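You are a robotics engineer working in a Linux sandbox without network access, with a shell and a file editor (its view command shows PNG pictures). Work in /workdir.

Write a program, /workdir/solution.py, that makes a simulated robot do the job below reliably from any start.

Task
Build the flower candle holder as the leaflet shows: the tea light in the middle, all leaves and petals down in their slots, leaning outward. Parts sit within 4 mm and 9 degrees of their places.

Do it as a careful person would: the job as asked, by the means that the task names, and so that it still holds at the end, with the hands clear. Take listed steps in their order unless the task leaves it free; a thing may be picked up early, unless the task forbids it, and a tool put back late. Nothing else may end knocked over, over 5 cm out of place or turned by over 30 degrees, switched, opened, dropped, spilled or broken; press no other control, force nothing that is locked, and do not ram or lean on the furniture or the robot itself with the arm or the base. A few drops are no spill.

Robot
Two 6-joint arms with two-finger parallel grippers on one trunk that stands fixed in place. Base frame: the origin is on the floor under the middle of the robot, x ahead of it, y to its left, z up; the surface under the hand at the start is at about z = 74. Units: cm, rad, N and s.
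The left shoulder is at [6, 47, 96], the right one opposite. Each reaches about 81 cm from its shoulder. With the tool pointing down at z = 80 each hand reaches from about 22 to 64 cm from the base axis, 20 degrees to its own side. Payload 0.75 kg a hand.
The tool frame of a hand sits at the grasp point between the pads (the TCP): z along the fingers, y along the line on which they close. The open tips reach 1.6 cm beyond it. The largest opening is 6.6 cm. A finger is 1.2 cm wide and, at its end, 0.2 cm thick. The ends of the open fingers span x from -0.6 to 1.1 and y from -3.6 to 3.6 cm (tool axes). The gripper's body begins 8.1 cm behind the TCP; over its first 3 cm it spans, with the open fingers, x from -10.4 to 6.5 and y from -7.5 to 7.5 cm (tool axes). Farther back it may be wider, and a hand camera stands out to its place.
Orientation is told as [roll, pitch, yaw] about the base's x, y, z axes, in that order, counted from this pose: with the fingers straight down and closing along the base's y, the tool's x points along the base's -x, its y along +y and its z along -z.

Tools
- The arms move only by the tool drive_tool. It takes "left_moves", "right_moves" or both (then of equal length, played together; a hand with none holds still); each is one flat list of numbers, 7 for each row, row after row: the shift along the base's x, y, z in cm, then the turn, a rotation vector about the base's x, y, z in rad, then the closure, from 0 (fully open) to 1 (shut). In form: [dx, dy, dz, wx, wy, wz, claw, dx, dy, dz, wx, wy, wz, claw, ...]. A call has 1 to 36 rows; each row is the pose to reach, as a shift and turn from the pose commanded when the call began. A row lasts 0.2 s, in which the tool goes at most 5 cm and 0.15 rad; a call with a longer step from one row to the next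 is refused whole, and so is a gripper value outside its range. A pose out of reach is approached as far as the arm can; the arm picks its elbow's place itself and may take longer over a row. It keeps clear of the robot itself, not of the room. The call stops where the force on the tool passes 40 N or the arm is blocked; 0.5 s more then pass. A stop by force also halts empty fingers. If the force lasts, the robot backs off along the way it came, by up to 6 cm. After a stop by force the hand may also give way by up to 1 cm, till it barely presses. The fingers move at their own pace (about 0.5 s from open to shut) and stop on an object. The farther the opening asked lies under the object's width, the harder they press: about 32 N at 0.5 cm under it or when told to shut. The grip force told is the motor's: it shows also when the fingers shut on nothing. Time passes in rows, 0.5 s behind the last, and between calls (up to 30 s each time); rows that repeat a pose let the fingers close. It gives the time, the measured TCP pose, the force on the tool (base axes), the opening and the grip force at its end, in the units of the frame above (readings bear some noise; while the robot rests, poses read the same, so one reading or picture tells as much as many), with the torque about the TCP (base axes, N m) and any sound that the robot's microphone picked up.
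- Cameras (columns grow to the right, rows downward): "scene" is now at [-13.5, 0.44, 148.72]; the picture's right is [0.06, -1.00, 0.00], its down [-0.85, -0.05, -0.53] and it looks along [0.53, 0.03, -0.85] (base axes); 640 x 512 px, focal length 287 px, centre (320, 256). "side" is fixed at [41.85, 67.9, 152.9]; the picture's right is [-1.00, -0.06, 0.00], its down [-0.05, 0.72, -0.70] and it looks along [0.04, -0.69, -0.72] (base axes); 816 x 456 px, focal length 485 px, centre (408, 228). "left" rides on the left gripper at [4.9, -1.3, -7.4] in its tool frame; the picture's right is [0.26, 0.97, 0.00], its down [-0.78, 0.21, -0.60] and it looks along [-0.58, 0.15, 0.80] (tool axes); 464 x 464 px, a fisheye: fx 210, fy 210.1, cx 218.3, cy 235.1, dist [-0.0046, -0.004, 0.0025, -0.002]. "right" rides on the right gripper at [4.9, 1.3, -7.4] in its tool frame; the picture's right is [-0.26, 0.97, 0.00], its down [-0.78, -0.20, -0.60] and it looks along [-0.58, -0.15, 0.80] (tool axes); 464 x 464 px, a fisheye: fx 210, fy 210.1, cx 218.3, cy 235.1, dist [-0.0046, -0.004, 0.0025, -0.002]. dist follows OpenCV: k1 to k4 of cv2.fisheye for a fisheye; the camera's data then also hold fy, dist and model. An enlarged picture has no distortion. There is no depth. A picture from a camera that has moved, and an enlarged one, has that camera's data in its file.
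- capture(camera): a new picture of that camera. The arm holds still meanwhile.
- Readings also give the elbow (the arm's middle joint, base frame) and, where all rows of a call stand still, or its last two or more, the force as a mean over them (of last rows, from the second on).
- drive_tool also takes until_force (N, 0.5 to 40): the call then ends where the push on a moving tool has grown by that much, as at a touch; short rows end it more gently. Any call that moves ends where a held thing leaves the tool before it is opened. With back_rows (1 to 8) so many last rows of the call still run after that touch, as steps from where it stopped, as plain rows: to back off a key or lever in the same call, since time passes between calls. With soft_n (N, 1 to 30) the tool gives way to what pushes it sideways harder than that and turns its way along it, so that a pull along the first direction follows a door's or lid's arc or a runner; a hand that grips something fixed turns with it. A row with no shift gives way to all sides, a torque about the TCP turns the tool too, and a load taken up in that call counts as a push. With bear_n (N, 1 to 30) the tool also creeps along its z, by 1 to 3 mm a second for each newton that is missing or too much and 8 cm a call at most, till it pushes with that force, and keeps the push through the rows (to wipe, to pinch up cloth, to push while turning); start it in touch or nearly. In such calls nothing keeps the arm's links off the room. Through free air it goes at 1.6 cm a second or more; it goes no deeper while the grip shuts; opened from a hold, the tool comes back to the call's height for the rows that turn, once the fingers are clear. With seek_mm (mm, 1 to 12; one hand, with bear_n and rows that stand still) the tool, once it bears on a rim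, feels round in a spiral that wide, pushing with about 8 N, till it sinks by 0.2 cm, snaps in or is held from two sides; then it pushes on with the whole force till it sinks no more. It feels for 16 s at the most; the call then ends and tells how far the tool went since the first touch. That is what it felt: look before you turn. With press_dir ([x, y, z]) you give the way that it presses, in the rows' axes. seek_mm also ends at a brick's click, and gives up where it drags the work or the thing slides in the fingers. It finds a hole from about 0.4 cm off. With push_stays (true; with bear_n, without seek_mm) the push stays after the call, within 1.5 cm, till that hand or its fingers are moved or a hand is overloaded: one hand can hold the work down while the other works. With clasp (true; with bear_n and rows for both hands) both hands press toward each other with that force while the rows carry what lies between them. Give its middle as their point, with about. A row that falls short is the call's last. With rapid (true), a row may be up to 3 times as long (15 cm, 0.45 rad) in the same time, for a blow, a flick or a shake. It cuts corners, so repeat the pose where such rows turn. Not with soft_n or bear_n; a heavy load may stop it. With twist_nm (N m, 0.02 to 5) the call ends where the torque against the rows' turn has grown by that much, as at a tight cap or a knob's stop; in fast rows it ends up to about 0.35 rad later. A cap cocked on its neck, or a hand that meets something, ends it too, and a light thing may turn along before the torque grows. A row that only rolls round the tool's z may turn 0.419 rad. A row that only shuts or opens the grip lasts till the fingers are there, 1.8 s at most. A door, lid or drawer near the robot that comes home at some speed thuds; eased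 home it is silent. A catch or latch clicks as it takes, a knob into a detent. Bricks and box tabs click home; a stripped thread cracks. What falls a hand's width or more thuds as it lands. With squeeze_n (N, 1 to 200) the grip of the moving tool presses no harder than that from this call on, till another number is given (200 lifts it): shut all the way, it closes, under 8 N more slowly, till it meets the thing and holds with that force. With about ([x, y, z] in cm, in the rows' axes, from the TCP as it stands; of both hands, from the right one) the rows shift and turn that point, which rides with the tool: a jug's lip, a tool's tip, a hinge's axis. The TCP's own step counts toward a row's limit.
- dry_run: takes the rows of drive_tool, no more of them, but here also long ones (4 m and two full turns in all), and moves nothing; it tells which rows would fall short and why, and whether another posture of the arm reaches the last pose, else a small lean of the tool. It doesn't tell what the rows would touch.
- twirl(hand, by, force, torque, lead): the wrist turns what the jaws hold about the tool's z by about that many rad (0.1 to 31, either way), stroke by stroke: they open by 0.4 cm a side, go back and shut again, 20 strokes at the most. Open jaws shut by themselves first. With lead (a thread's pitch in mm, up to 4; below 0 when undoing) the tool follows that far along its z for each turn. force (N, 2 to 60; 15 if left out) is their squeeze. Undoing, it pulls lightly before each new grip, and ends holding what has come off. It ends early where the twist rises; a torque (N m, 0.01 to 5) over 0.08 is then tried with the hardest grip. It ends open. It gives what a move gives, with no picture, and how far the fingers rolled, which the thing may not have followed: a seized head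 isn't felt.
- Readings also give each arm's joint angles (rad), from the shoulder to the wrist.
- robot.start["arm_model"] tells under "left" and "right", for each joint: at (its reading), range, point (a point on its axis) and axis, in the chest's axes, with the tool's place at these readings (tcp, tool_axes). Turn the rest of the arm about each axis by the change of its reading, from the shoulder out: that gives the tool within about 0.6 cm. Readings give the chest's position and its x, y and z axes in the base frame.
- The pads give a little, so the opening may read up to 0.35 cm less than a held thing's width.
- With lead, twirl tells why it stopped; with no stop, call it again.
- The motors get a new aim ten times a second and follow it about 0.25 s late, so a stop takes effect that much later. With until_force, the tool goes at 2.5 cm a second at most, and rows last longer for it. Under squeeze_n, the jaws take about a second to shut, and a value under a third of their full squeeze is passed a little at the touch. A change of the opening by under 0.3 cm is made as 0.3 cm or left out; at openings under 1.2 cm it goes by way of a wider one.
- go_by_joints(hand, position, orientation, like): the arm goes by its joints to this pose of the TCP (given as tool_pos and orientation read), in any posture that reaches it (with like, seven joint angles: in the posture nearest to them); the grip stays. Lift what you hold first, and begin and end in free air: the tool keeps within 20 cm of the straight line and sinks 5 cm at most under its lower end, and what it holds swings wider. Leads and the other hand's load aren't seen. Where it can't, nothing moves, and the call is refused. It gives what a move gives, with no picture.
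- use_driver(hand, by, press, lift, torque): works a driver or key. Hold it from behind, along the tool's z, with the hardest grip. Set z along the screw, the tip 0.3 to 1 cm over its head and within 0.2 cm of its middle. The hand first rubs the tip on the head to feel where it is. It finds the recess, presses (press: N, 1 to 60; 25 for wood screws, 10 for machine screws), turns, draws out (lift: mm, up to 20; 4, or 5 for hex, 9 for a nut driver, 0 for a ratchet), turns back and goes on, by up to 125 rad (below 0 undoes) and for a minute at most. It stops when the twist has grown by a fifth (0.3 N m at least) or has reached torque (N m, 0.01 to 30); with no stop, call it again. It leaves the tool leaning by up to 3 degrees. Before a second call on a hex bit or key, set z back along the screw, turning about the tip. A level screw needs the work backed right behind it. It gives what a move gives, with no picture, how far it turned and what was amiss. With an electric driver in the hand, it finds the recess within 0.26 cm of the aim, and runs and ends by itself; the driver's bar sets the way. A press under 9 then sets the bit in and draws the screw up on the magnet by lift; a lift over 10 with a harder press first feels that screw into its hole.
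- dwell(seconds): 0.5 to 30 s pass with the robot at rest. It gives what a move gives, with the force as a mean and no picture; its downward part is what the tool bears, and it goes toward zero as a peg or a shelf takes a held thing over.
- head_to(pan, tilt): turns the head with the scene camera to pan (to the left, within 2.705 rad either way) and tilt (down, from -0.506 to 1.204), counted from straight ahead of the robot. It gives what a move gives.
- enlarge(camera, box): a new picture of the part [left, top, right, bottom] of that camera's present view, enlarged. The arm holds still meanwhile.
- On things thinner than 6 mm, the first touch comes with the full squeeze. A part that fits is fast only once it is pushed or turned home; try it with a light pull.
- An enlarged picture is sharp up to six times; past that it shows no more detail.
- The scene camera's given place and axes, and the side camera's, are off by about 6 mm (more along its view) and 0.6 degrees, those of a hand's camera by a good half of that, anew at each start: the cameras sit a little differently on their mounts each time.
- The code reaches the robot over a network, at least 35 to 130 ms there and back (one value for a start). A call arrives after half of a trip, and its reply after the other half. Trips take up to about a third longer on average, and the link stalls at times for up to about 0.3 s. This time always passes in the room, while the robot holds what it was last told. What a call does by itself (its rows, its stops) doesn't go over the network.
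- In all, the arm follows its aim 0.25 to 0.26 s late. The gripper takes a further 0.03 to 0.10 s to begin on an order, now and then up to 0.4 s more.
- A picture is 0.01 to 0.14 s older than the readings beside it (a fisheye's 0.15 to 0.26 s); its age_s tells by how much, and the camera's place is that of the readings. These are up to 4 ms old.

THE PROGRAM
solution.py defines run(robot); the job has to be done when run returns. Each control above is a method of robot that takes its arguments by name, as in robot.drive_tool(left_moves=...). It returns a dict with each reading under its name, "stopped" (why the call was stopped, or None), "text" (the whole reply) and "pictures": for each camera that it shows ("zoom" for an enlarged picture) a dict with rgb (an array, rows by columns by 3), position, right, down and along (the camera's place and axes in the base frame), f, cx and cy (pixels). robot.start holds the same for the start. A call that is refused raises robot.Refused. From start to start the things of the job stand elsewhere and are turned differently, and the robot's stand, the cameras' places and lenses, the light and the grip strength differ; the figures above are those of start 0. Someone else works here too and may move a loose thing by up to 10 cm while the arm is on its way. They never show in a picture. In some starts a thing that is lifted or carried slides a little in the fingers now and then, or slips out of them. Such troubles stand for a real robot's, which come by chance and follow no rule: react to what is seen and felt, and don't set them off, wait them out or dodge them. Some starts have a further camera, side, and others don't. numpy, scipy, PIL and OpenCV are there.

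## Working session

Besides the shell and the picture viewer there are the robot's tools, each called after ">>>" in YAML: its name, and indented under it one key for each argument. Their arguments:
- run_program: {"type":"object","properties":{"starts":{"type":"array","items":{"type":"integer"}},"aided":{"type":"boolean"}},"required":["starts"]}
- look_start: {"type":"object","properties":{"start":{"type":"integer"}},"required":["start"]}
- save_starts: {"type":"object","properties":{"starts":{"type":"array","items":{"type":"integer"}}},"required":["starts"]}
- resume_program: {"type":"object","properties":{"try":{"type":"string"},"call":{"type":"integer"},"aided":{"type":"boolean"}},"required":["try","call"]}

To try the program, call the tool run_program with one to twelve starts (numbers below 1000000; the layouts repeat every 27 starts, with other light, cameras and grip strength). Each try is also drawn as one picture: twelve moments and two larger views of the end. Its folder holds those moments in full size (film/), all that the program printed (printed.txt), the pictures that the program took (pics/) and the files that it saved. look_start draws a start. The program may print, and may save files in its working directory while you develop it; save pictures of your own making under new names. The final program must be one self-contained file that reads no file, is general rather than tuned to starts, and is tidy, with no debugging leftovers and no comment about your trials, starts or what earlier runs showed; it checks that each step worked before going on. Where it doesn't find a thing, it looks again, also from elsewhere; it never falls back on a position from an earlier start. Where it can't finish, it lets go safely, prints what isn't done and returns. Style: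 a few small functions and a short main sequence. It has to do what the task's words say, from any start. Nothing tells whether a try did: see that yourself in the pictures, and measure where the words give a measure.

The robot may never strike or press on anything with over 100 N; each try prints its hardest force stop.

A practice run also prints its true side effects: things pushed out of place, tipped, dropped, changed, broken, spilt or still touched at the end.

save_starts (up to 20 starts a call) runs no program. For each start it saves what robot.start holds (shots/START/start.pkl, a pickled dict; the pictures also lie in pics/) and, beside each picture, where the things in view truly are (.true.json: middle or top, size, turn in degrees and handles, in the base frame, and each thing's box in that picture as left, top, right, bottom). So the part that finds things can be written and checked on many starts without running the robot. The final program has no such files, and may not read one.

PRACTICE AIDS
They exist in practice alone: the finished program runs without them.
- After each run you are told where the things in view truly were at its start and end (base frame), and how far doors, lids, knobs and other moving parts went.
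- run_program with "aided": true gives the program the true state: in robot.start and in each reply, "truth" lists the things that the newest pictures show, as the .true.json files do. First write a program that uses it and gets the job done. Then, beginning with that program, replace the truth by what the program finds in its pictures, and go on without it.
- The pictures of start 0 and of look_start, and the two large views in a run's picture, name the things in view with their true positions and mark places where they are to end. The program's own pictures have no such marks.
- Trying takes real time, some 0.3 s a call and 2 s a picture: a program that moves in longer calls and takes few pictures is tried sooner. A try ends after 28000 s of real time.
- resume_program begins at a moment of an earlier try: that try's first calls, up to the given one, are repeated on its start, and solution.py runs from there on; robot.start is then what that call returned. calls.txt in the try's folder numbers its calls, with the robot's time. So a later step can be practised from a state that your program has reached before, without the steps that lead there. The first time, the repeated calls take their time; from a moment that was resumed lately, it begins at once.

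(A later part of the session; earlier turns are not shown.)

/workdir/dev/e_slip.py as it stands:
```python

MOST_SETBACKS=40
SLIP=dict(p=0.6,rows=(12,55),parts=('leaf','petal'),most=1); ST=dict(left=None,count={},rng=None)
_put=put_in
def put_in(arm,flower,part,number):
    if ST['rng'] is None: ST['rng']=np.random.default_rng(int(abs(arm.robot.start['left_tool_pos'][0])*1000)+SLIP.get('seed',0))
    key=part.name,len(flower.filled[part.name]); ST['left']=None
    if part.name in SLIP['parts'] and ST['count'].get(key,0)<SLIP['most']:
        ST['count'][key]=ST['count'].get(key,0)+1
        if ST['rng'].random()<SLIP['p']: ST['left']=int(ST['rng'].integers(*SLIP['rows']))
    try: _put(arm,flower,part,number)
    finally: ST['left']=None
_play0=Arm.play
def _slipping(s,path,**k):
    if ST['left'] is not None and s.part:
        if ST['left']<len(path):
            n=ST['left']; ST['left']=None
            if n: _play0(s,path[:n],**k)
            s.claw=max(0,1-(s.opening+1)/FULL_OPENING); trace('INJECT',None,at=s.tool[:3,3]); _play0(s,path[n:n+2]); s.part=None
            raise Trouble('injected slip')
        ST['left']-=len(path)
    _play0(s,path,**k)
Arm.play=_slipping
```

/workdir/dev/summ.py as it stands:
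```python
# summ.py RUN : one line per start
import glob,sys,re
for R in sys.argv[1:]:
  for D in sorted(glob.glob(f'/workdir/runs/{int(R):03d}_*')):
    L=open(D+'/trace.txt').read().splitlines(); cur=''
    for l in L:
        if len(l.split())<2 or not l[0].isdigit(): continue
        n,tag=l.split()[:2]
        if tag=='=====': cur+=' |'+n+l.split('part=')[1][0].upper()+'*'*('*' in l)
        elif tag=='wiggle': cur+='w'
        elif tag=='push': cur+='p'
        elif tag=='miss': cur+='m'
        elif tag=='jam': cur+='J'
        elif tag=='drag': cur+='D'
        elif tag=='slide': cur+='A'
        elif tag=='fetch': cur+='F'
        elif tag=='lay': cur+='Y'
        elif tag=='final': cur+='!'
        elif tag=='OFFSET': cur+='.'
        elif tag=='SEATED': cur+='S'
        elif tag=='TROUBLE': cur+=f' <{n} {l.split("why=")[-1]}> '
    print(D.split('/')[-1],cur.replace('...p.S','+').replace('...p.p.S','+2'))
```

>>> run_program:
  starts: [2,3,12,16,17,22,15,13]
  aided: true

```text
start 2: the program ran to its end; ended at 734 s after 528 calls; force stops 0; side effects: none; picture: runs/047_start2/film.png
truly, at the start (base frame, cm): flower base middle [48.2, -3.1, 75.2], turned -61.0 degrees; yellow tea light middle [51.2, 13.3, 74.7], turned -68.0 degrees; clay leaf middle [46.7, 36.4, 77.0], turned -98.0 degrees; clay leaf middle [45.5, 28.5, 77.0], turned -98.0 degrees; clay leaf middle [44.4, 20.6, 77.0], turned -98.0 degrees; clay leaf middle [55.0, 31.2, 77.0], turned -98.0 degrees; clay leaf middle [53.9, 23.3, 77.0], turned -98.0 degrees; clay petal middle [46.6, -18.0, 77.8], turned -80.0 degrees; clay petal middle [47.9, -25.9, 77.9], turned -80.0 degrees; clay petal middle [49.3, -33.8, 77.8], turned -80.0 degrees; clay petal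 middle [56.1, -20.4, 77.8], turned -80.0 degrees; clay petal middle [57.5, -28.3, 77.8], turned -80.0 degrees; leaf stand middle [47.7, 28.2, 74.9], turned -98.0 degrees; petal stand middle [50.3, -25.5, 74.9], turned -80.0 degrees
truly, at the end (base frame, cm): flower base middle [34.7, -0.8, 75.2], turned -58.0 degrees; yellow tea light middle [34.7, -0.8, 76.4], turned -70.0 degrees; clay leaf middle [29.2, 3.8, 77.6], turned 50.0 degrees; clay leaf middle [36.5, -7.8, 77.6], turned -166.0 degrees; clay leaf middle [28.7, -4.7, 77.6], turned 122.0 degrees; clay leaf middle [37.4, 5.8, 77.6], turned -22.0 degrees; clay leaf middle [41.9, -1.2, 77.6], turned -94.0 degrees; clay petal middle [38.8, -4.1, 78.5], turned -130.0 degrees; clay petal middle [33.4, 4.3, 78.5], turned 14.0 degrees; clay petal middle [32.8, -5.7, 78.5], turned 158.0 degrees; clay petal middle [29.5, -0.5, 78.5], turned 86.0 degrees; clay petal middle [39.1, 2.0, 78.5], turned -58.0 degrees; leaf stand middle [47.8, 27.9, 74.9], turned -98.0 degrees; petal stand middle [50.1, -25.6, 74.9], turned -79.0 degrees; leaflet middle [74.1, 39.9, 87.3], turned -77.0 degrees
calls 528 pictures 198 clock [734.0] cpu 37

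start 3: the program ran to its end; ended at 745 s after 526 calls; force stops 0; side effects: none; picture: runs/047_start3/film.png
truly, at the start (base frame, cm): flower base middle [48.8, -1.0, 75.2], turned -85.0 degrees; yellow tea light middle [38.7, 14.0, 74.7], turned -107.0 degrees; clay leaf middle [52.0, 40.8, 77.0], turned -118.0 degrees; clay leaf middle [48.2, 33.8, 77.0], turned -118.0 degrees; clay leaf middle [44.4, 26.7, 77.0], turned -118.0 degrees; clay leaf middle [58.0, 33.0, 77.0], turned -118.0 degrees; clay leaf middle [54.2, 26.0, 77.0], turned -118.0 degrees; clay petal middle [61.5, -14.1, 77.8], turned -127.0 degrees; clay petal middle [56.6, -20.5, 77.9], turned -127.0 degrees; clay petal middle [51.7, -26.8, 77.8], turned -127.0 degrees; clay petal middle [66.2, -22.8, 77.8], turned -127.0 degrees; clay petal middle [61.3, -29.1, 77.8], turned -127.0 degrees; petal stand middle [58.5, -21.9, 74.9], turned -127.0 degrees; leaf stand middle [50.2, 32.7, 74.9], turned -118.0 degrees
truly, at the end (base frame, cm): flower base middle [33.3, -0.7, 75.2], turned -86.0 degrees; yellow tea light middle [33.3, -0.7, 76.4], turned -123.0 degrees; clay leaf middle [38.8, 4.0, 77.6], turned -50.0 degrees; clay leaf middle [26.2, -1.2, 77.6], turned 94.0 degrees; clay leaf middle [30.6, 6.0, 77.6], turned 22.0 degrees; clay leaf middle [39.4, -4.4, 77.6], turned -122.0 degrees; clay leaf middle [31.6, -7.6, 77.6], turned 166.0 degrees; clay petal middle [34.6, 4.4, 78.5], turned -14.0 degrees; clay petal middle [38.5, -0.3, 78.4], turned -86.0 degrees; clay petal middle [29.3, -4.0, 78.5], turned 130.0 degrees; clay petal middle [35.3, -5.5, 78.5], turned -158.0 degrees; clay petal middle [28.9, 2.1, 78.5], turned 58.0 degrees; leaf stand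 middle [50.2, 32.7, 74.9], turned -118.0 degrees; petal stand middle [58.2, -22.0, 74.9], turned -128.0 degrees
calls 526 pictures 197 clock [745.5] cpu 38

start 12: the program ran to its end; ended at 749 s after 522 calls; force stops 0; side effects: none; picture: runs/047_start12/film.png
truly, at the start (base frame, cm): flower base middle [46.5, -0.3, 75.2], turned -69.0 degrees; yellow tea light middle [45.8, 14.1, 74.7], turned -63.0 degrees; clay leaf middle [47.5, 37.1, 77.0], turned -89.0 degrees; clay leaf middle [47.7, 29.1, 77.0], turned -89.0 degrees; clay leaf middle [47.9, 21.1, 77.0], turned -89.0 degrees; clay leaf middle [56.6, 33.3, 77.0], turned -89.0 degrees; clay leaf middle [56.8, 25.3, 77.0], turned -89.0 degrees; clay petal middle [51.6, -18.7, 77.8], turned -64.0 degrees; clay petal middle [55.2, -25.9, 77.9], turned -64.0 degrees; clay petal middle [58.7, -33.0, 77.8], turned -64.0 degrees; clay petal middle [61.4, -18.3, 77.8], turned -64.0 degrees; clay petal middle [65.0, -25.4, 77.8], turned -64.0 degrees; leaf stand middle [49.9, 29.2, 74.9], turned -89.0 degrees; petal stand middle [57.3, -24.8, 74.9], turned -64.0 degrees; leaflet middle [75.5, 32.4, 87.3], turned -81.0 degrees
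truly, at the end (base frame, cm): flower base middle [33.7, -0.3, 75.2], turned -71.0 degrees; yellow tea light middle [33.7, -0.3, 76.4], turned -87.0 degrees; clay leaf middle [29.3, 5.4, 77.6], turned 37.0 degrees; clay leaf middle [33.8, -7.5, 77.6], turned -179.0 degrees; clay leaf middle [26.9, -2.6, 77.6], turned 109.0 degrees; clay leaf middle [37.8, 5.6, 77.6], turned -35.0 degrees; clay leaf middle [40.5, -2.4, 77.6], turned -107.0 degrees; clay petal middle [36.8, -4.5, 78.5], turned -143.0 degrees; clay petal middle [33.6, 4.9, 78.5], turned 1.0 degrees; clay petal middle [30.7, -4.6, 78.5], turned 145.0 degrees; clay petal middle [28.7, 1.3, 78.5], turned 73.0 degrees; clay petal middle [38.6, 1.4, 78.5], turned -71.0 degrees; leaf stand middle [49.9, 29.1, 74.9], turned -89.0 degrees; petal stand middle [57.1, -24.9, 74.9], turned -63.0 degrees
calls 522 pictures 194 clock [749.3] cpu 38

start 16: the program ran to its end; ended at 774 s after 533 calls; force stops 0; side effects: none; picture: runs/047_start16/film.png
truly, at the start (base frame, cm): flower base middle [54.9, -0.8, 75.2], turned -87.0 degrees; yellow tea light middle [37.1, 10.9, 74.7], turned -79.0 degrees; clay leaf middle [48.0, 39.5, 77.0], turned -125.0 degrees; clay leaf middle [43.4, 33.0, 77.0], turned -125.0 degrees; clay leaf middle [38.7, 26.4, 77.0], turned -125.0 degrees; clay leaf middle [53.0, 31.1, 77.0], turned -125.0 degrees; clay leaf middle [48.4, 24.5, 77.0], turned -125.0 degrees; clay petal middle [43.0, -15.9, 77.8], turned -87.0 degrees; clay petal middle [43.3, -23.9, 77.9], turned -87.0 degrees; clay petal middle [43.7, -31.9, 77.8], turned -87.0 degrees; clay petal middle [52.1, -19.5, 77.8], turned -87.0 degrees; clay petal middle [52.5, -27.5, 77.8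], turned -87.0 degrees; leaf stand middle [45.2, 31.7, 74.9], turned -125.0 degrees; petal stand middle [45.7, -23.8, 74.9], turned -87.0 degrees; leaflet middle [76.7, 27.4, 87.3], turned -90.0 degrees
truly, at the end (base frame, cm): flower base middle [34.6, -0.8, 75.2], turned -83.0 degrees; yellow tea light middle [34.7, -0.8, 76.4], turned -106.0 degrees; clay leaf middle [33.2, -7.8, 77.6], turned 169.0 degrees; clay leaf middle [27.5, -1.6, 77.6], turned 97.0 degrees; clay leaf middle [31.6, 5.7, 77.6], turned 25.0 degrees; clay leaf middle [40.8, -4.3, 77.6], turned -119.0 degrees; clay leaf middle [39.9, 4.1, 77.6], turned -47.0 degrees; clay petal middle [36.8, -5.5, 78.5], turned -155.0 degrees; clay petal middle [35.6, 4.4, 78.5], turned -11.0 degrees; clay petal middle [30.7, -4.3, 78.5], turned 133.0 degrees; clay petal middle [30.0, 1.8, 78.5], turned 61.0 degrees; clay petal middle [39.8, -0.1, 78.4], turned -83.0 degrees; leaf stand middle [45.2, 31.8, 74.9], turned -125.0 degrees; petal stand middle [45.6, -23.7, 74.9], turned -88.0 degrees
Setback: the tea light is not where it was
calls 533 pictures 193 clock [773.7] cpu 37

start 17: the program ran to its end; ended at 941 s after 624 calls; force stops 0; side effects: none; picture: runs/047_start17/film.png
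truly, at the start (base frame, cm): flower base middle [53.2, 2.0, 75.2], turned -94.0 degrees; yellow tea light middle [39.7, 10.3, 74.7], turned -90.0 degrees; clay leaf middle [37.6, 36.5, 77.0], turned -95.0 degrees; clay leaf middle [36.8, 28.5, 77.0], turned -95.0 degrees; clay leaf middle [36.1, 20.6, 77.0], turned -95.0 degrees; clay leaf middle [46.2, 31.7, 77.0], turned -95.0 degrees; clay leaf middle [45.4, 23.7, 77.0], turned -95.0 degrees; clay petal middle [47.7, -17.1, 77.8], turned -129.0 degrees; clay petal middle [42.7, -23.3, 77.9], turned -129.0 degrees; clay petal middle [37.6, -29.5, 77.8], turned -129.0 degrees; clay petal middle [52.2, -25.8, 77.8], turned -129.0 degrees; clay petal middle [47.1, -32.0, 77.8], turned -129.0 degrees; leaf stand middle [39.1, 28.3, 74.9], turned -95.0 degrees; petal stand middle [44.5, -24.7, 74.9], turned -129.0 degrees; leaflet middle [66.9, 41.9, 87.3], turned -106.0 degrees
truly, at the end (base frame, cm): flower base middle [33.4, -1.4, 75.2], turned -90.0 degrees; yellow tea light middle [33.4, -1.4, 76.4], turned 8.0 degrees; clay leaf middle [31.2, 5.4, 77.6], turned 18.0 degrees; clay leaf middle [26.2, -1.5, 77.6], turned 90.0 degrees; clay leaf middle [39.1, 2.8, 77.6], turned -54.0 degrees; clay leaf middle [39.2, -5.6, 77.6], turned -126.0 degrees; clay leaf middle [31.2, -8.3, 77.6], turned 162.0 degrees; clay petal middle [29.1, 1.6, 78.5], turned 54.0 degrees; clay petal middle [35.0, 3.6, 78.5], turned -18.0 degrees; clay petal middle [38.6, -1.4, 78.4], turned -90.0 degrees; clay petal middle [29.2, -4.6, 78.5], turned 126.0 degrees; clay petal middle [35.1, -6.4, 78.5], turned -162.0 degrees; leaf stand middle [38.8, 28.4, 74.9], turned -96.0 degrees; petal stand middle [44.5, -24.5, 74.9], turned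 -130.0 degrees; leaflet middle [66.9, 41.9, 87.3], turned -106.0 degrees
Setback: the tea light is not where it was
101 !! [] stopped in row 9 (left hand): the held thing left the tool; the commanded pose is now the measured one
Setback: left arm stopped: stopped in row 9 (left hand): the held thing left the tool; the commanded pose is now the measured one
125 !! [] stopped in row 10 (left hand): the held thing left the tool; the commanded pose is now the measured one
Setback: left arm stopped: stopped in row 10 (left hand): the held thing left the tool; the commanded pose is now the measured one
calls 624 pictures 219 clock [941.2] cpu 46

start 22: the program ran to its end; ended at 847 s after 591 calls; force stops 0; side effects: none; picture: runs/047_start22/film.png
truly, at the start (base frame, cm): flower base middle [50.5, -3.5, 75.2], turned -72.0 degrees; yellow tea light middle [33.6, 0.7, 74.7], turned -83.0 degrees; clay leaf middle [41.9, 36.2, 77.0], turned -109.0 degrees; clay leaf middle [39.3, 28.6, 77.0], turned -109.0 degrees; clay leaf middle [36.7, 21.0, 77.0], turned -109.0 degrees; clay leaf middle [49.1, 29.5, 77.0], turned -109.0 degrees; clay leaf middle [46.5, 21.9, 77.0], turned -109.0 degrees; clay petal middle [53.7, -19.4, 77.8], turned -59.0 degrees; clay petal middle [57.8, -26.3, 77.9], turned -59.0 degrees; clay petal middle [61.9, -33.1, 77.8], turned -59.0 degrees; clay petal middle [63.4, -18.2, 77.8], turned -59.0 degrees; clay petal middle [67.5, -25.1, 77.8], turned -59.0 degrees; leaf stand middle [41.4, 27.9, 74.9], turned -109.0 degrees
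truly, at the end (base frame, cm): flower base middle [34.3, 0.1, 75.2], turned -68.0 degrees; yellow tea light middle [34.3, 0.1, 76.4], turned -87.0 degrees; clay leaf middle [29.7, 5.6, 77.6], turned 40.0 degrees; clay leaf middle [38.1, 6.2, 77.6], turned -32.0 degrees; clay leaf middle [34.8, -7.0, 77.6], turned -176.0 degrees; clay leaf middle [27.7, -2.6, 77.6], turned 112.0 degrees; clay leaf middle [41.3, -1.5, 77.6], turned -104.0 degrees; clay petal middle [29.2, 1.4, 78.5], turned 76.0 degrees; clay petal middle [37.7, -3.8, 78.5], turned -140.0 degrees; clay petal middle [31.6, -4.3, 78.5], turned 148.0 degrees; clay petal middle [33.9, 5.4, 78.5], turned 4.0 degrees; clay petal middle [39.1, 2.1, 78.5], turned -68.0 degrees; leaf stand middle [42.0, 28.2, 74.9], turned -109.0 degrees; petal stand middle [59.9, -25.1, 74.9], turned -58.0 degrees
calls 591 pictures 223 clock [847.0] cpu 43

start 15: the program ran to its end; ended at 733 s after 500 calls; force stops 0; side effects: none; picture: runs/047_start15/film.png
truly, at the start (base frame, cm): flower base middle [52.2, -4.8, 75.2], turned -56.0 degrees; yellow tea light middle [51.3, 9.5, 74.7], turned -76.0 degrees; clay leaf middle [51.8, 35.4, 77.0], turned -94.0 degrees; clay leaf middle [51.3, 27.4, 77.0], turned -94.0 degrees; clay leaf middle [50.8, 19.5, 77.0], turned -94.0 degrees; clay leaf middle [60.6, 30.8, 77.0], turned -94.0 degrees; clay leaf middle [60.0, 22.9, 77.0], turned -94.0 degrees; clay petal middle [49.6, -21.2, 77.8], turned -64.0 degrees; clay petal middle [53.1, -28.4, 77.9], turned -64.0 degrees; clay petal middle [56.6, -35.5, 77.8], turned -64.0 degrees; clay petal middle [59.4, -20.8, 77.8], turned -64.0 degrees; clay petal middle [62.9, -28.0, 77.8], turned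 -64.0 degrees; leaf stand middle [53.5, 27.3, 74.9], turned -94.0 degrees; petal stand middle [55.2, -27.3, 74.9], turned -64.0 degrees
truly, at the end (base frame, cm): flower base middle [34.2, -0.1, 75.2], turned -55.0 degrees; yellow tea light middle [34.2, -0.1, 76.4], turned -103.0 degrees; clay leaf middle [28.5, 4.2, 77.6], turned 53.0 degrees; clay leaf middle [28.3, -4.2, 77.6], turned 125.0 degrees; clay leaf middle [41.4, -0.3, 77.6], turned -91.0 degrees; clay leaf middle [36.6, 6.6, 77.6], turned -19.0 degrees; clay leaf middle [36.3, -7.0, 77.6], turned -163.0 degrees; clay petal middle [38.4, -3.3, 78.5], turned -127.0 degrees; clay petal middle [32.8, 4.9, 78.5], turned 17.0 degrees; clay petal middle [38.6, 2.9, 78.4], turned -55.0 degrees; clay petal middle [32.5, -5.0, 78.5], turned 161.0 degrees; clay petal middle [29.0, 0.1, 78.5], turned 89.0 degrees; leaf stand middle [53.8, 27.2, 74.9], turned -94.0 degrees; petal stand middle [55.3, -27.4, 74.9], turned -65.0 degrees
calls 500 pictures 182 clock [732.7] cpu 35

start 13: the program ran to its end; ended at 780 s after 554 calls; force stops 0; side effects: none; picture: runs/047_start13/film.png
truly, at the start (base frame, cm): flower base middle [47.2, 0.4, 75.2], turned -110.0 degrees; yellow tea light middle [32.7, -0.3, 74.7], turned -81.0 degrees; clay leaf middle [47.9, 38.3, 77.0], turned -106.0 degrees; clay leaf middle [45.7, 30.6, 77.0], turned -106.0 degrees; clay leaf middle [43.6, 22.9, 77.0], turned -106.0 degrees; clay leaf middle [55.5, 32.0, 77.0], turned -106.0 degrees; clay leaf middle [53.3, 24.3, 77.0], turned -106.0 degrees; clay petal middle [41.8, -21.8, 77.8], turned -56.0 degrees; clay petal middle [46.2, -28.4, 77.9], turned -56.0 degrees; clay petal middle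 [50.7, -35.0, 77.8], turned -56.0 degrees; clay petal middle [51.5, -20.1, 77.8], turned -56.0 degrees; clay petal middle [55.9, -26.7, 77.8], turned -56.0 degrees; leaf stand middle [47.9, 30.0, 74.9], turned -106.0 degrees; petal stand middle [48.2, -27.1, 74.9], turned -56.0 degrees
truly, at the end (base frame, cm): flower base middle [33.4, -1.6, 75.2], turned -112.0 degrees; yellow tea light middle [33.5, -1.6, 76.4], turned -92.0 degrees; clay leaf middle [26.8, 1.1, 77.6], turned 68.0 degrees; clay leaf middle [33.9, 5.6, 77.6], turned -4.0 degrees; clay leaf middle [40.4, 0.2, 77.6], turned -76.0 degrees; clay leaf middle [37.2, -7.7, 77.6], turned -148.0 degrees; clay leaf middle [28.8, -7.1, 77.6], turned 140.0 degrees; clay petal middle [33.1, -6.8, 78.5], turned 176.0 degrees; clay petal middle [28.3, -2.8, 78.5], turned 104.0 degrees; clay petal middle [38.3, -3.6, 78.4], turned -112.0 degrees; clay petal middle [36.8, 2.4, 78.5], turned -40.0 degrees; clay petal middle [30.6, 2.9, 78.5], turned 32.0 degrees; leaf stand middle [47.9, 29.9, 74.9], turned -106.0 degrees; petal stand middle [48.2, -27.2, 74.9], turned -56.0 degrees
calls 554 pictures 204 clock [779.6] cpu 39
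```

```bash
cd /workdir; python dev/summ.py 47 | cut -c1-500; cat > dev/e_s2.py <<'EOF'
SLIP.update(p=0.4, rows=(8,60), parts=('leaf','petal','tea light'), most=1, seed=7)
MOST_SETBACKS=25
EOF
cat dev/mk.sh; sh dev/mk.sh e_slip.py e_s2.py; tail -5 solution.py
```

```text
047_start12 D |42T*+ |82L...w.p.S |127L+ |166L+ |207L+ |248L+ |289P+ |330PJ+ |373P+ |414P...m..w.p.p.S |471P...w.p.S!!!
047_start13 AD |67T*...m..p.S |112L...m..p.S |158L+ |197L+ |236L...w.p.S |281L...m..w.p.S |333P...w.p.S |378P+ |421P+ |464P...w.p.S |509P+!!!
047_start15 D |44T*+ |86L+ |125L+ |164L+ |205L+ |244L+ |283P...m..p.S |329P+ |370P+2 |416P+ |455P+!!!
047_start16 D |45T* <52 the tea light is not where it was>  |62T*...w.p.S |106L+ |147L+ |186L+ |229L+ |270L+ |311P+2 |355P...w.p.S |402P+ |443P...w.p.S |488P+!!!
047_start17 AD |71T* <78 the tea light is not where it was>  |88T* <101 left arm stopped: stopped in row 9 (left hand): the held thing left the tool; the commande>  |112T* <125 left arm stopped: stopped in row 10 (left hand): the held thing left the tool; the command>  |142T*...w.p.S |186L+ |225L+ |268L+ |307L+ |346L...m..p.S |396P...w.p.S |441P...m..p.p.S |494P+ |533P...w.p.S |578P+!!!
047_start2 D |43T*+ |85L+ |128L+ |169L+ |213L...m..p.S |261L...m..p.S |309P+ |352P+ |393PJ+ |436P...w.p.S |483P+!!!
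047_start22 AD |71T*...w.p.S |115L+ |158L+ |201L...w.p.S |249L+ |290L+ |329P...m..p.S |379P...m..m..m..m..p.S |450P+ |491P...m..w.p.S |545P+!!!
047_start3 D |43T*...m..p.S |90L...w.p.S |137L+ |176L...w.p.S |223L+ |264L+ |303P+ |344P+ |387P+ |426P...m..p.S |472P...m..p.S!!!
#!/bin/sh
# usage: mk.sh [experiment.py]  -> debug build
cd /workdir; cat src/[a-z]_*.py $(for f in "$@"; do echo dev/$f; done) dev/dbg.py > solution.py; python -m py_compile solution.py
    try: _run(Spy(robot))
    except Exception: print(''.join(l for l in traceback.format_exc().splitlines(True) if '^^' not in l)[-600:])
    finally:
        print('calls',len(LOG),'pictures',sum(len(l['pics']) for l in LOG),'clock',[l['reply'].get('clock') for l in LOG if 'clock' in l['reply']][-1:],'cpu',round(time.process_time()))
        pickle.dump(dict(start={a:b for a,b in robot.start.items() if a!='pictures'},log=LOG,notes=NOTES),open('log.pkl','wb'))
```

>>> run_program:
  starts: [200,201,202,203,204,205,206,207,208,209]
  aided: true

```text
start 200: the program ran to its end; ended at 1239 s after 770 calls; force stops 0; side effects: none; picture: runs/048_start200/film.png
truly, at the start (base frame, cm): flower base middle [49.1, 0.1, 75.2], turned -84.0 degrees; yellow tea light middle [43.3, 11.4, 74.7], turned -96.0 degrees; clay leaf middle [42.3, 35.2, 77.0], turned -100.0 degrees; clay leaf middle [40.9, 27.4, 77.0], turned -100.0 degrees; clay leaf middle [39.5, 19.5, 77.0], turned -100.0 degrees; clay leaf middle [50.5, 29.8, 77.0], turned -100.0 degrees; clay leaf middle [49.1, 21.9, 77.0], turned -100.0 degrees; clay petal middle [51.0, -20.6, 77.8], turned -59.0 degrees; clay petal middle [55.0, -27.5, 77.9], turned -59.0 degrees; clay petal middle [59.1, -34.4, 77.8], turned -59.0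 degrees; clay petal middle [60.8, -19.5, 77.8], turned -59.0 degrees; clay petal middle [64.8, -26.4, 77.8], turned -59.0 degrees; leaf stand middle [43.1, 27.0, 74.9], turned -100.0 degrees; petal stand middle [57.1, -26.3, 74.9], turned -59.0 degrees; leaflet middle [69.1, 18.2, 87.3], turned -95.0 degrees
truly, at the end (base frame, cm): flower base middle [34.9, 0.0, 75.2], turned -84.0 degrees; yellow tea light middle [34.9, -0.1, 76.4], turned -116.0 degrees; clay leaf middle [32.0, 6.5, 77.6], turned 24.0 degrees; clay leaf middle [41.1, -3.6, 77.6], turned -120.0 degrees; clay leaf middle [33.5, -7.0, 77.6], turned 168.0 degrees; clay leaf middle [27.8, -0.8, 77.6], turned 96.0 degrees; clay leaf middle [40.2, 4.8, 77.6], turned -48.0 degrees; clay petal middle [40.1, 0.6, 78.4], turned -84.0 degrees; clay petal middle [30.4, 2.6, 78.5], turned 60.0 degrees; clay petal middle [31.0, -3.5, 78.5], turned 132.0 degrees; clay petal middle [37.1, -4.8, 78.5], turned -156.0 degrees; clay petal middle [36.0, 5.1, 78.5], turned -12.0 degrees; leaf stand middle [43.5, 27.2, 74.9], turned -99.0 degrees; petal stand middle [57.3, -26.1, 74.9], turned -59.0 degrees
Setback: injected slip
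Setback: injected slip
Setback: injected slip
Setback: the petal is not where it was
Setback: the petal is out of reach
Setback: no petal at [62. 40.]
Setback: the petal is not where it was
Setback: injected slip
calls 770 pictures 259 clock [1239.1] cpu 124

start 201: the program ran to its end; ended at 981 s after 659 calls; force stops 0; side effects: none; picture: runs/048_start201/film.png
truly, at the start (base frame, cm): flower base middle [46.5, -0.3, 75.2], turned -69.0 degrees; yellow tea light middle [45.9, 14.1, 74.7], turned -63.0 degrees; clay leaf middle [47.5, 37.1, 77.0], turned -89.0 degrees; clay leaf middle [47.7, 29.1, 77.0], turned -89.0 degrees; clay leaf middle [47.9, 21.1, 77.0], turned -89.0 degrees; clay leaf middle [56.6, 33.3, 77.0], turned -89.0 degrees; clay leaf middle [56.8, 25.3, 77.0], turned -89.0 degrees; clay petal middle [51.6, -18.7, 77.8], turned -64.0 degrees; clay petal middle [55.1, -25.9, 77.9], turned -64.0 degrees; clay petal middle [58.7, -33.0, 77.8], turned -64.0 degrees; clay petal middle [61.4, -18.3, 77.8], turned -64.0 degrees; clay petal middle [65.0, -25.5, 77.8], turned -64.0 degrees; leaf stand middle [49.9, 29.1, 74.9], turned -89.0 degrees
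truly, at the end (base frame, cm): flower base middle [33.8, -0.7, 75.2], turned -70.0 degrees; yellow tea light middle [33.8, -0.8, 76.4], turned -87.0 degrees; clay leaf middle [29.4, 4.9, 77.6], turned 38.0 degrees; clay leaf middle [40.7, -2.7, 77.6], turned -106.0 degrees; clay leaf middle [37.8, 5.2, 77.6], turned -34.0 degrees; clay leaf middle [27.1, -3.2, 77.6], turned 110.0 degrees; clay leaf middle [34.1, -7.9, 77.6], turned -178.0 degrees; clay petal middle [28.8, 0.7, 78.5], turned 74.0 degrees; clay petal middle [37.1, -4.8, 78.5], turned -142.0 degrees; clay petal middle [30.9, -5.1, 78.5], turned 146.0 degrees; clay petal middle [38.8, 1.1, 78.4], turned -70.0 degrees; clay petal middle [33.6, 4.5, 78.5], turned 2.0 degrees; leaf stand middle [49.9, 29.2, 74.9], turned -88.0 degrees; petal stand middle [57.3, -24.8, 74.9], turned -64.0 degrees
Setback: injected slip
Setback: injected slip
Setback: injected slip
calls 659 pictures 231 clock [980.6] cpu 73

start 202: the program ran to its end; ended at 1099 s after 703 calls; force stops 0; side effects: none; picture: runs/048_start202/film.png
truly, at the start (base frame, cm): flower base middle [47.2, 0.4, 75.2], turned -110.0 degrees; yellow tea light middle [32.7, -0.3, 74.7], turned -81.0 degrees; clay leaf middle [47.9, 38.3, 77.0], turned -106.0 degrees; clay leaf middle [45.7, 30.6, 77.0], turned -106.0 degrees; clay leaf middle [43.6, 22.9, 77.0], turned -106.0 degrees; clay leaf middle [55.4, 32.0, 77.0], turned -106.0 degrees; clay leaf middle [53.3, 24.3, 77.0], turned -106.0 degrees; clay petal middle [41.8, -21.8, 77.8], turned -56.0 degrees; clay petal middle [46.2, -28.4, 77.9], turned -56.0 degrees; clay petal middle [50.7, -35.0, 77.8], turned -56.0 degrees; clay petal middle [51.5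, -20.0, 77.8], turned -56.0 degrees; clay petal middle [55.9, -26.7, 77.8], turned -56.0 degrees; leaf stand middle [47.9, 30.0, 74.9], turned -106.0 degrees; petal stand middle [48.2, -27.1, 74.9], turned -56.0 degrees
truly, at the end (base frame, cm): flower base middle [33.4, -0.7, 75.2], turned -107.0 degrees; yellow tea light middle [33.5, -0.7, 76.4], turned -87.0 degrees; clay leaf middle [37.7, -6.4, 77.6], turned -143.0 degrees; clay leaf middle [29.3, -6.6, 77.6], turned 145.0 degrees; clay leaf middle [40.2, 1.6, 77.6], turned -71.0 degrees; clay leaf middle [33.3, 6.5, 77.6], turned 1.0 degrees; clay leaf middle [26.6, 1.4, 77.6], turned 73.0 degrees; clay petal middle [33.5, -5.9, 78.5], turned -179.0 degrees; clay petal middle [38.4, -2.3, 78.4], turned -107.0 degrees; clay petal middle [28.5, -2.4, 78.5], turned 109.0 degrees; clay petal middle [30.3, 3.5, 78.5], turned 37.0 degrees; clay petal middle [36.5, 3.6, 78.5], turned -35.0 degrees; leaf stand middle [47.9, 30.1, 74.9], turned -105.0 degrees; petal stand middle [48.2, -27.1, 74.9], turned -57.0 degrees
Setback: injected slip
Setback: injected slip
403 !! ['left hand out of reach, approached as far as the arm can'] None
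Setback: injected slip
calls 703 pictures 235 clock [1099.3] cpu 73

start 203: the program ran to its end; ended at 966 s after 645 calls; force stops 0; side effects: none; picture: runs/048_start203/film.png
truly, at the start (base frame, cm): flower base middle [54.1, -0.1, 75.2], turned -80.0 degrees; yellow tea light middle [36.5, 6.2, 74.7], turned -53.0 degrees; clay leaf middle [41.7, 37.6, 77.0], turned -118.0 degrees; clay leaf middle [37.9, 30.6, 77.0], turned -118.0 degrees; clay leaf middle [34.1, 23.5, 77.0], turned -118.0 degrees; clay leaf middle [47.7, 29.8, 77.0], turned -118.0 degrees; clay leaf middle [43.9, 22.8, 77.0], turned -118.0 degrees; clay petal middle [36.6, -10.0, 77.8], turned -104.0 degrees; clay petal middle [34.6, -17.8, 77.9], turned -104.0 degrees; clay petal middle [32.6, -25.6, 77.8], turned -104.0 degrees; clay petal middle [44.3, -16.1, 77.8], turned -104.0 degrees; clay petal middle [42.4, -23.9, 77.8], turned -104.0 degrees; petal stand middle [36.9, -18.4, 74.9], turned -104.0 degrees; leaf stand middle [39.9, 29.5, 74.9], turned -118.0 degrees
truly, at the end (base frame, cm): flower base middle [29.8, 1.2, 75.2], turned -76.0 degrees; yellow tea light middle [29.8, 1.2, 76.4], turned -104.0 degrees; clay leaf middle [26.0, 7.3, 77.6], turned 32.0 degrees; clay leaf middle [34.4, 6.7, 77.6], turned -40.0 degrees; clay leaf middle [29.2, -5.9, 77.6], turned 176.0 degrees; clay leaf middle [36.4, -1.5, 77.6], turned -112.0 degrees; clay leaf middle [22.8, -0.5, 77.6], turned 104.0 degrees; clay petal middle [24.9, 3.2, 78.5], turned 68.0 degrees; clay petal middle [30.2, 6.5, 78.5], turned -4.0 degrees; clay petal middle [34.9, 2.5, 78.4], turned -76.0 degrees; clay petal middle [26.4, -2.8, 78.5], turned 140.0 degrees; clay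 petal middle [32.5, -3.2, 78.5], turned -148.0 degrees; leaf stand middle [40.2, 29.5, 74.9], turned -118.0 degrees; petal stand middle [36.9, -18.2, 74.9], turned -104.0 degrees
Setback: injected slip
Setback: injected slip
calls 645 pictures 219 clock [965.9] cpu 60

start 204: the program ran to its end; ended at 859 s after 582 calls; force stops 0; side effects: none; picture: runs/048_start204/film.png
truly, at the start (base frame, cm): flower base middle [52.2, -4.8, 75.2], turned -56.0 degrees; yellow tea light middle [51.3, 9.5, 74.7], turned -76.0 degrees; clay leaf middle [51.8, 35.4, 77.0], turned -94.0 degrees; clay leaf middle [51.3, 27.4, 77.0], turned -94.0 degrees; clay leaf middle [50.8, 19.5, 77.0], turned -94.0 degrees; clay leaf middle [60.6, 30.8, 77.0], turned -94.0 degrees; clay leaf middle [60.0, 22.9, 77.0], turned -94.0 degrees; clay petal middle [49.6, -21.2, 77.8], turned -64.0 degrees; clay petal middle [53.1, -28.4, 77.9], turned -64.0 degrees; clay petal middle [56.6, -35.5, 77.8], turned -64.0 degrees; clay petal middle [59.4, -20.8, 77.8], turned -64.0 degrees; clay petal middle [62.9, -28.0, 77.8], turned -64.0 degrees; leaf stand middle [53.5, 27.3, 74.9], turned -94.0 degrees; petal stand middle [55.2, -27.3, 74.9], turned -64.0 degrees
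truly, at the end (base frame, cm): flower base middle [34.3, 0.1, 75.2], turned -53.0 degrees; yellow tea light middle [34.4, 0.1, 76.4], turned -96.0 degrees; clay leaf middle [28.6, -4.2, 77.6], turned 127.0 degrees; clay leaf middle [41.5, 0.2, 77.6], turned -89.0 degrees; clay leaf middle [28.5, 4.3, 77.6], turned 55.0 degrees; clay leaf middle [36.5, 7.0, 77.6], turned -17.0 degrees; clay leaf middle [36.6, -6.7, 77.6], turned -161.0 degrees; clay petal middle [32.8, -4.9, 78.5], turned 163.0 degrees; clay petal middle [38.6, -2.9, 78.5], turned -125.0 degrees; clay petal middle [38.5, 3.3, 78.4], turned -53.0 degrees; clay petal middle [29.1, 0.1, 78.5], turned 91.0 degrees; clay petal middle [32.6, 5.1, 78.5], turned 19.0 degrees; leaf stand middle [53.7, 27.2, 74.9], turned -93.0 degrees; petal stand middle [55.2, -27.4, 74.9], turned -63.0 degrees
Setback: injected slip
Setback: injected slip
Setback: injected slip
calls 582 pictures 209 clock [858.5] cpu 47

start 205: the program ran to its end; ended at 1027 s after 673 calls; force stops 0; side effects: none; picture: runs/048_start205/film.png
truly, at the start (base frame, cm): flower base middle [54.9, -0.7, 75.2], turned -87.0 degrees; yellow tea light middle [37.1, 10.9, 74.7], turned -79.0 degrees; clay leaf middle [48.0, 39.5, 77.0], turned -125.0 degrees; clay leaf middle [43.3, 33.0, 77.0], turned -125.0 degrees; clay leaf middle [38.7, 26.5, 77.0], turned -125.0 degrees; clay leaf middle [53.0, 31.1, 77.0], turned -125.0 degrees; clay leaf middle [48.4, 24.5, 77.0], turned -125.0 degrees; clay petal middle [43.0, -15.9, 77.8], turned -87.0 degrees; clay petal middle [43.3, -23.9, 77.9], turned -87.0 degrees; clay petal middle [43.7, -31.9, 77.8], turned -87.0 degrees; clay petal middle [52.1, -19.5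, 77.8], turned -87.0 degrees; clay petal middle [52.5, -27.5, 77.8], turned -87.0 degrees; leaf stand middle [45.2, 31.7, 74.9], turned -125.0 degrees; petal stand middle [45.7, -23.8, 74.9], turned -87.0 degrees
truly, at the end (base frame, cm): flower base middle [33.7, -0.5, 75.2], turned -87.0 degrees; yellow tea light middle [33.7, -0.5, 76.4], turned -160.0 degrees; clay leaf middle [31.9, -7.4, 77.6], turned 165.0 degrees; clay leaf middle [39.2, 4.0, 77.6], turned -51.0 degrees; clay leaf middle [31.1, 6.2, 77.6], turned 21.0 degrees; clay leaf middle [26.5, -0.9, 77.6], turned 93.0 degrees; clay leaf middle [39.7, -4.3, 77.6], turned -123.0 degrees; clay petal middle [29.3, 2.4, 78.5], turned 57.0 degrees; clay petal middle [35.0, 4.6, 78.5], turned -15.0 degrees; clay petal middle [29.6, -3.8, 78.5], turned 129.0 degrees; clay petal middle [35.6, -5.4, 78.5], turned -159.0 degrees; clay petal middle [38.9, -0.2, 78.4], turned -87.0 degrees; leaf stand middle [45.2, 31.8, 74.9], turned -125.0 degrees; petal stand middle [45.8, -23.7, 74.9], turned -87.0 degrees
Setback: injected slip
Setback: the leaf has shifted in the fingers
Setback: injected slip
calls 673 pictures 242 clock [1027.1] cpu 60

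start 206: the program ran to its end; ended at 2036 s after 1133 calls; force stops 4, the hardest at 48 N; side effects: flower leaf is still touched; picture: runs/048_start206/film.png
truly, at the start (base frame, cm): flower base middle [53.2, 2.0, 75.2], turned -94.0 degrees; yellow tea light middle [39.7, 10.3, 74.7], turned -90.0 degrees; clay leaf middle [37.6, 36.5, 77.0], turned -95.0 degrees; clay leaf middle [36.8, 28.6, 77.0], turned -95.0 degrees; clay leaf middle [36.1, 20.6, 77.0], turned -95.0 degrees; clay leaf middle [46.2, 31.7, 77.0], turned -95.0 degrees; clay leaf middle [45.4, 23.7, 77.0], turned -95.0 degrees; clay petal middle [47.7, -17.0, 77.8], turned -129.0 degrees; clay petal middle [42.7, -23.2, 77.9], turned -129.0 degrees; clay petal middle [37.6, -29.4, 77.8], turned -129.0 degrees; clay petal middle [52.2, -25.8, 77.8], turned -129.0 degrees; clay petal middle [47.1, -32.0, 77.8], turned -129.0 degrees; leaf stand middle [39.1, 28.3, 74.9], turned -95.0 degrees; petal stand middle [44.5, -24.7, 74.9], turned -129.0 degrees; leaflet middle [66.9, 41.9, 87.3], turned -106.0 degrees
truly, at the end (base frame, cm): flower base middle [33.9, -1.4, 75.2], turned -90.0 degrees; yellow tea light middle [34.0, -1.5, 76.4], turned -44.0 degrees; clay leaf middle [31.7, 5.4, 77.6], turned 18.0 degrees; clay leaf middle [26.8, -1.4, 77.6], turned 90.0 degrees; clay leaf middle [31.7, -8.3, 77.6], turned 162.0 degrees; clay leaf middle [46.1, 31.4, 77.0], turned -96.0 degrees; clay leaf middle [34.5, 49.7, 90.0], turned 175.0 degrees; clay petal middle [47.7, -17.0, 77.8], turned -129.0 degrees; clay petal middle [42.7, -23.2, 77.9], turned -129.0 degrees; clay petal middle [37.6, -29.4, 77.8], turned -129.0 degrees; clay petal middle [52.2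, -25.8, 77.8], turned -129.0 degrees; clay petal middle [47.1, -32.0, 77.8], turned -129.0 degrees; leaf stand middle [39.0, 28.1, 74.9], turned -96.0 degrees; petal stand middle [44.5, -24.7, 74.9], turned -129.0 degrees; leaflet middle [70.7, 56.8, 87.3], turned -124.0 degrees
d slip
353 !! [] stopped in row 7 (left hand): the force on the tool passed its limit at 45 N (the readings are from after the stop); the commanded pose is now the measured one
Setback: left arm stopped: stopped in row 7 (left hand): the force on the tool passed its limit at 45 N (the readings are from after the stop); the commanded pose is now the measured one
362 !! [] stopped in row 7 (left hand): the force on the tool passed its limit at 48 N (the readings are from after the stop); the commanded pose is now the measured one
Setback: left arm stopped: stopped in row 7 (left hand): the force on the tool passed its limit at 48 N (the readings are from after the stop); the commanded pose is now the measured one
Setback: the leaf does not come to lie right
Setback: the leaf does not come to lie right
697 !! [] stopped in row 4 (left hand): the force on the tool passed its limit at 48 N (the readings are from after the stop); the commanded pose is now the measured one
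Setback: left arm stopped: stopped in row 4 (left hand): the force on the tool passed its limit at 48 N (the readings are from after the stop); the commanded pose is now the measured one
Setback: the leaf does not come to lie right
875 !! [] stopped in row 6 (left hand): the force on the tool passed its limit at 40 N (the readings are from after the stop); the commanded pose is now the measured one
Setback: left arm stopped: stopped in row 6 (left hand): the force on the tool passed its limit at 40 N (the readings are from after the stop); the commanded pose is now the measured one
Setback: left arm cannot reach [46.9 43.1 75. ]
Setback: left arm cannot reach [28.9 43.1 75. ]
Setback: left arm cannot reach [28.9 43.1 75. ]
Setback: left arm cannot reach [28.9 43.1 75. ]
Setback: left arm cannot reach [28.9 43.1 75. ]
Setback: left arm cannot reach [28.9 43.1 75. ]
Setback: left arm cannot reach [28.9 43.1 75. ]
Setback: left arm cannot reach [28.9 43.1 75. ]
Setback: left arm cannot reach [28.9 43.1 75. ]
Setback: left arm cannot reach [28.9 43.1 75. ]
Setback: left arm cannot reach [28.9 43.1 75. ]
Setback: left arm cannot reach [28.9 43.1 75. ]
Setback: left arm cannot reach [28.9 43.1 75. ]
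Setback: left arm cannot reach [28.9 43.1 75. ]
Setback: left arm cannot reach [28.9 43.1 75. ]
Setback: left arm cannot reach [28.9 43.1 75. ]
Setback: left arm cannot reach [28.9 43.1 75. ]
Not finished. Empty seats: {'tea light': 0, 'leaf': 2, 'petal': 5}
calls 1133 pictures 237 clock [2036.0] cpu 157

start 207: the program ran to its end; ended at 1058 s after 553 calls; force stops 0; side effects: flower leaf is still touched; picture: runs/048_start207/film.png
truly, at the start (base frame, cm): flower base middle [52.3, -3.6, 75.2], turned -80.0 degrees; yellow tea light middle [49.3, 13.3, 74.7], turned -105.0 degrees; clay leaf middle [53.9, 38.4, 77.0], turned -115.0 degrees; clay leaf middle [50.5, 31.1, 77.0], turned -115.0 degrees; clay leaf middle [47.2, 23.9, 77.0], turned -115.0 degrees; clay leaf middle [60.4, 31.0, 77.0], turned -115.0 degrees; clay leaf middle [57.1, 23.8, 77.0], turned -115.0 degrees; clay petal middle [41.4, -17.5, 77.8], turned -105.0 degrees; clay petal middle [39.3, -25.2, 77.9], turned -105.0 degrees; clay petal middle [37.3, -32.9, 77.8], turned -105.0 degrees; clay petal middle [49.1, -23.6, 77.8], turned -105.0 degrees; clay petal middle [47.0, -31.3, 77.8], turned -105.0 degrees; petal stand middle [41.6, -25.8, 74.9], turned -105.0 degrees; leaf stand middle [52.6, 30.2, 74.9], turned -115.0 degrees
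truly, at the end (base frame, cm): flower base middle [34.6, 0.1, 75.2], turned -79.0 degrees; yellow tea light middle [34.6, 0.0, 76.4], turned -126.0 degrees; clay leaf middle [53.9, 38.4, 77.0], turned -115.0 degrees; clay leaf middle [34.2, 49.3, 89.0], turned 173.0 degrees; clay leaf middle [33.7, -7.0, 77.6], turned 173.0 degrees; clay leaf middle [60.5, 31.0, 77.0], turned -115.0 degrees; clay leaf middle [57.1, 23.7, 77.0], turned -115.0 degrees; clay petal middle [41.4, -17.5, 77.8], turned -105.0 degrees; clay petal middle [39.3, -25.2, 77.9], turned -105.0 degrees; clay petal middle [37.3, -32.9, 77.8], turned -105.0 degrees; clay petal middle [49.1, -23.6, 77.8], turned -105.0 degrees; clay petal middle [47.0, -31.3, 77.8], turned -105.0 degrees; petal stand middle [41.6, -25.8, 74.9], turned -105.0 degrees; leaf stand middle [52.6, 30.2, 74.9], turned -115.0 degrees
Setback: injected slip
Setback: injected slip
Setback: left arm cannot reach [31.8 18.6 75.1]
Setback: left arm cannot reach [37.8 42.6 75.1]
Setback: left arm cannot reach [37.8 42.6 75.1]
Setback: left arm cannot reach [37.8 42.6 75.1]
Setback: left arm cannot reach [37.8 42.6 75.1]
Setback: left arm cannot reach [37.8 42.6 75.1]
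Setback: left arm cannot reach [37.8 42.6 75.1]
Setback: left arm cannot reach [37.8 42.6 75.1]
Setback: left arm cannot reach [37.8 42.6 75.1]
Setback: left arm cannot reach [37.8 42.6 75.1]
Setback: left arm cannot reach [37.8 42.6 75.1]
Setback: left arm cannot reach [37.8 42.6 75.1]
Setback: left arm cannot reach [37.8 42.6 75.1]
Setback: left arm cannot reach [37.8 42.6 75.1]
Setback: left arm cannot reach [37.8 42.6 75.1]
Setback: left arm cannot reach [37.8 42.6 75.1]
Setback: left arm cannot reach [37.8 42.6 75.1]
Setback: left arm cannot reach [37.8 42.6 75.1]
Setback: left arm cannot reach [37.8 42.6 75.1]
Setback: left arm cannot reach [37.8 42.6 75.1]
Setback: left arm cannot reach [37.8 42.6 75.1]
Setback: left arm cannot reach [37.8 42.6 75.1]
Setback: left arm cannot reach [37.8 42.6 75.1]
Setback: left arm cannot reach [37.8 42.6 75.1]
Not finished. Empty seats: {'tea light': 0, 'leaf': 4, 'petal': 5}
calls 553 pictures 73 clock [1057.8] cpu 34

start 208: the program ran to its end; ended at 1162 s after 752 calls; force stops 0; side effects: none; picture: runs/048_start208/film.png
truly, at the start (base frame, cm): flower base middle [47.5, -2.7, 75.2], turned -109.0 degrees; yellow tea light middle [33.2, 0.3, 74.7], turned -79.0 degrees; clay leaf middle [54.7, 39.6, 77.0], turned -104.0 degrees; clay leaf middle [52.7, 31.8, 77.0], turned -104.0 degrees; clay leaf middle [50.8, 24.1, 77.0], turned -104.0 degrees; clay leaf middle [62.5, 33.5, 77.0], turned -104.0 degrees; clay leaf middle [60.5, 25.7, 77.0], turned -104.0 degrees; clay petal middle [43.6, -18.4, 77.8], turned -98.0 degrees; clay petal middle [42.5, -26.3, 77.9], turned -98.0 degrees; clay petal middle [41.4, -34.3, 77.8], turned -98.0 degrees; clay petal middle [52.0, -23.6, 77.8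], turned -98.0 degrees; clay petal middle [50.9, -31.6, 77.8], turned -98.0 degrees; petal stand middle [44.9, -26.7, 74.9], turned -98.0 degrees; leaf stand middle [54.9, 31.3, 74.9], turned -104.0 degrees
truly, at the end (base frame, cm): flower base middle [34.1, 0.5, 75.2], turned -111.0 degrees; yellow tea light middle [34.1, 0.5, 76.4], turned -85.0 degrees; clay leaf middle [38.1, -5.4, 77.6], turned -147.0 degrees; clay leaf middle [29.6, -5.1, 77.6], turned 141.0 degrees; clay leaf middle [41.0, 2.4, 77.6], turned -75.0 degrees; clay leaf middle [27.4, 3.1, 77.6], turned 69.0 degrees; clay leaf middle [20.5, 4.3, 75.6], turned 93.0 degrees; clay petal middle [43.6, -18.4, 77.8], turned -98.0 degrees; clay petal middle [42.5, -26.3, 77.9], turned -98.0 degrees; clay petal middle [41.4, -34.3, 77.8], turned -98.0 degrees; clay petal middle [52.0, -23.6, 77.8], turned -98.0 degrees; clay petal middle [50.9, -31.6, 77.8], turned -98.0 degrees; petal stand middle [44.9, -26.7, 74.9], turned -98.0 degrees; leaf stand middle [54.9, 31.3, 74.9], turned -105.0 degrees
Setback: injected slip
Setback: injected slip
334 !! ['left hand out of reach, approached as far as the arm can'] None
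Setback: the leaf is not where it was
353 !! ['right hand out of reach, approached as far as the arm can'] None
Setback: the leaf is not where it was
Setback: no leaf is in view
Setback: no leaf is in view
Setback: no leaf is in view
Setback: no leaf is in view
Setback: no leaf is in view
Setback: no leaf is in view
Setback: no leaf is in view
Setback: no leaf is in view
Setback: no leaf is in view
Setback: no leaf is in view
Setback: no leaf is in view
Setback: no leaf is in view
Setback: no leaf is in view
Setback: no leaf is in view
Setback: no leaf is in view
Setback: no leaf is in view
Setback: no leaf is in view
Setback: no leaf is in view
Setback: no leaf is in view
Setback: no leaf is in view
Setback: no leaf is in view
Not finished. Empty seats: {'tea light': 0, 'leaf': 1, 'petal': 5}
calls 752 pictures 210 clock [1161.5] cpu 58

start 209: the program ran to its end; ended at 1918 s after 1051 calls; force stops 0; side effects: flower leaf is still touched; picture: runs/048_start209/film.png
truly, at the start (base frame, cm): flower base middle [46.3, -0.6, 75.2], turned -70.0 degrees; yellow tea light middle [43.6, 18.0, 74.7], turned -120.0 degrees; clay leaf middle [52.2, 37.3, 77.0], turned -91.0 degrees; clay leaf middle [52.1, 29.3, 77.0], turned -91.0 degrees; clay leaf middle [52.0, 21.3, 77.0], turned -91.0 degrees; clay leaf middle [61.2, 33.1, 77.0], turned -91.0 degrees; clay leaf middle [61.0, 25.1, 77.0], turned -91.0 degrees; clay petal middle [51.3, -17.8, 77.8], turned -97.0 degrees; clay petal middle [50.4, -25.8, 77.9], turned -97.0 degrees; clay petal middle [49.5, -33.7, 77.8], turned -97.0 degrees; clay petal middle [59.8, -22.8, 77.8], turned -97.0 degrees; clay petal middle [58.9, -30.8, 77.8], turned -97.0 degrees; leaf stand middle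 [54.3, 29.2, 74.9], turned -91.0 degrees
truly, at the end (base frame, cm): flower base middle [34.0, -0.6, 75.2], turned -69.0 degrees; yellow tea light middle [34.0, -0.6, 76.4], turned -141.0 degrees; clay leaf middle [34.4, -7.8, 77.6], turned -177.0 degrees; clay leaf middle [29.5, 5.0, 77.6], turned 39.0 degrees; clay leaf middle [37.9, 5.4, 77.6], turned -33.0 degrees; clay leaf middle [33.5, 49.3, 89.3], turned 174.0 degrees; clay leaf middle [40.9, -2.4, 77.6], turned -105.0 degrees; clay petal middle [51.3, -17.8, 77.8], turned -97.0 degrees; clay petal middle [50.4, -25.8, 77.9], turned -97.0 degrees; clay petal middle [49.5, -33.7, 77.8], turned -97.0 degrees; clay petal middle [59.8, -22.8, 77.8], turned -97.0 degrees; clay petal middle [58.9, -30.8, 77.8], turned -97.0 degrees; leaf stand middle [54.3, 29.2, 74.9], turned -91.0 degrees; petal stand middle [52.7, -26.0, 74.9], turned -97.0 degrees
Setback: injected slip
111 !! ['right hand out of reach, approached as far as the arm can'] None
Setback: injected slip
Setback: injected slip
Setback: the fingers have missed the leaf
Setback: the leaf is not where it was
Setback: the leaf does not come to lie right
Setback: the leaf does not come to lie right
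Setback: left arm cannot reach [35.7 19.  75.4]
Setback: left arm cannot reach [35.7 31.  75.4]
Setback: left arm cannot reach [35.7 31.  75.4]
Setback: left arm cannot reach [35.7 31.  75.4]
Setback: left arm cannot reach [35.7 31.  75.4]
Setback: left arm cannot reach [35.7 31.  75.4]
Setback: left arm cannot reach [35.7 31.  75.4]
Setback: left arm cannot reach [35.7 31.  75.4]
Setback: left arm cannot reach [35.7 31.  75.4]
Setback: left arm cannot reach [35.7 31.  75.4]
Setback: left arm cannot reach [35.7 31.  75.4]
Setback: left arm cannot reach [35.7 31.  75.4]
Setback: left arm cannot reach [35.7 31.  75.4]
Setback: left arm cannot reach [35.7 31.  75.4]
Setback: left arm cannot reach [35.7 31.  75.4]
Setback: left arm cannot reach [35.7 31.  75.4]
Setback: left arm cannot reach [35.7 31.  75.4]
Setback: left arm cannot reach [35.7 31.  75.4]
Setback: left arm cannot reach [35.7 27.  75.4]
Not finished. Empty seats: {'tea light': 0, 'leaf': 1, 'petal': 5}
calls 1051 pictures 217 clock [1917.5] cpu 131
```

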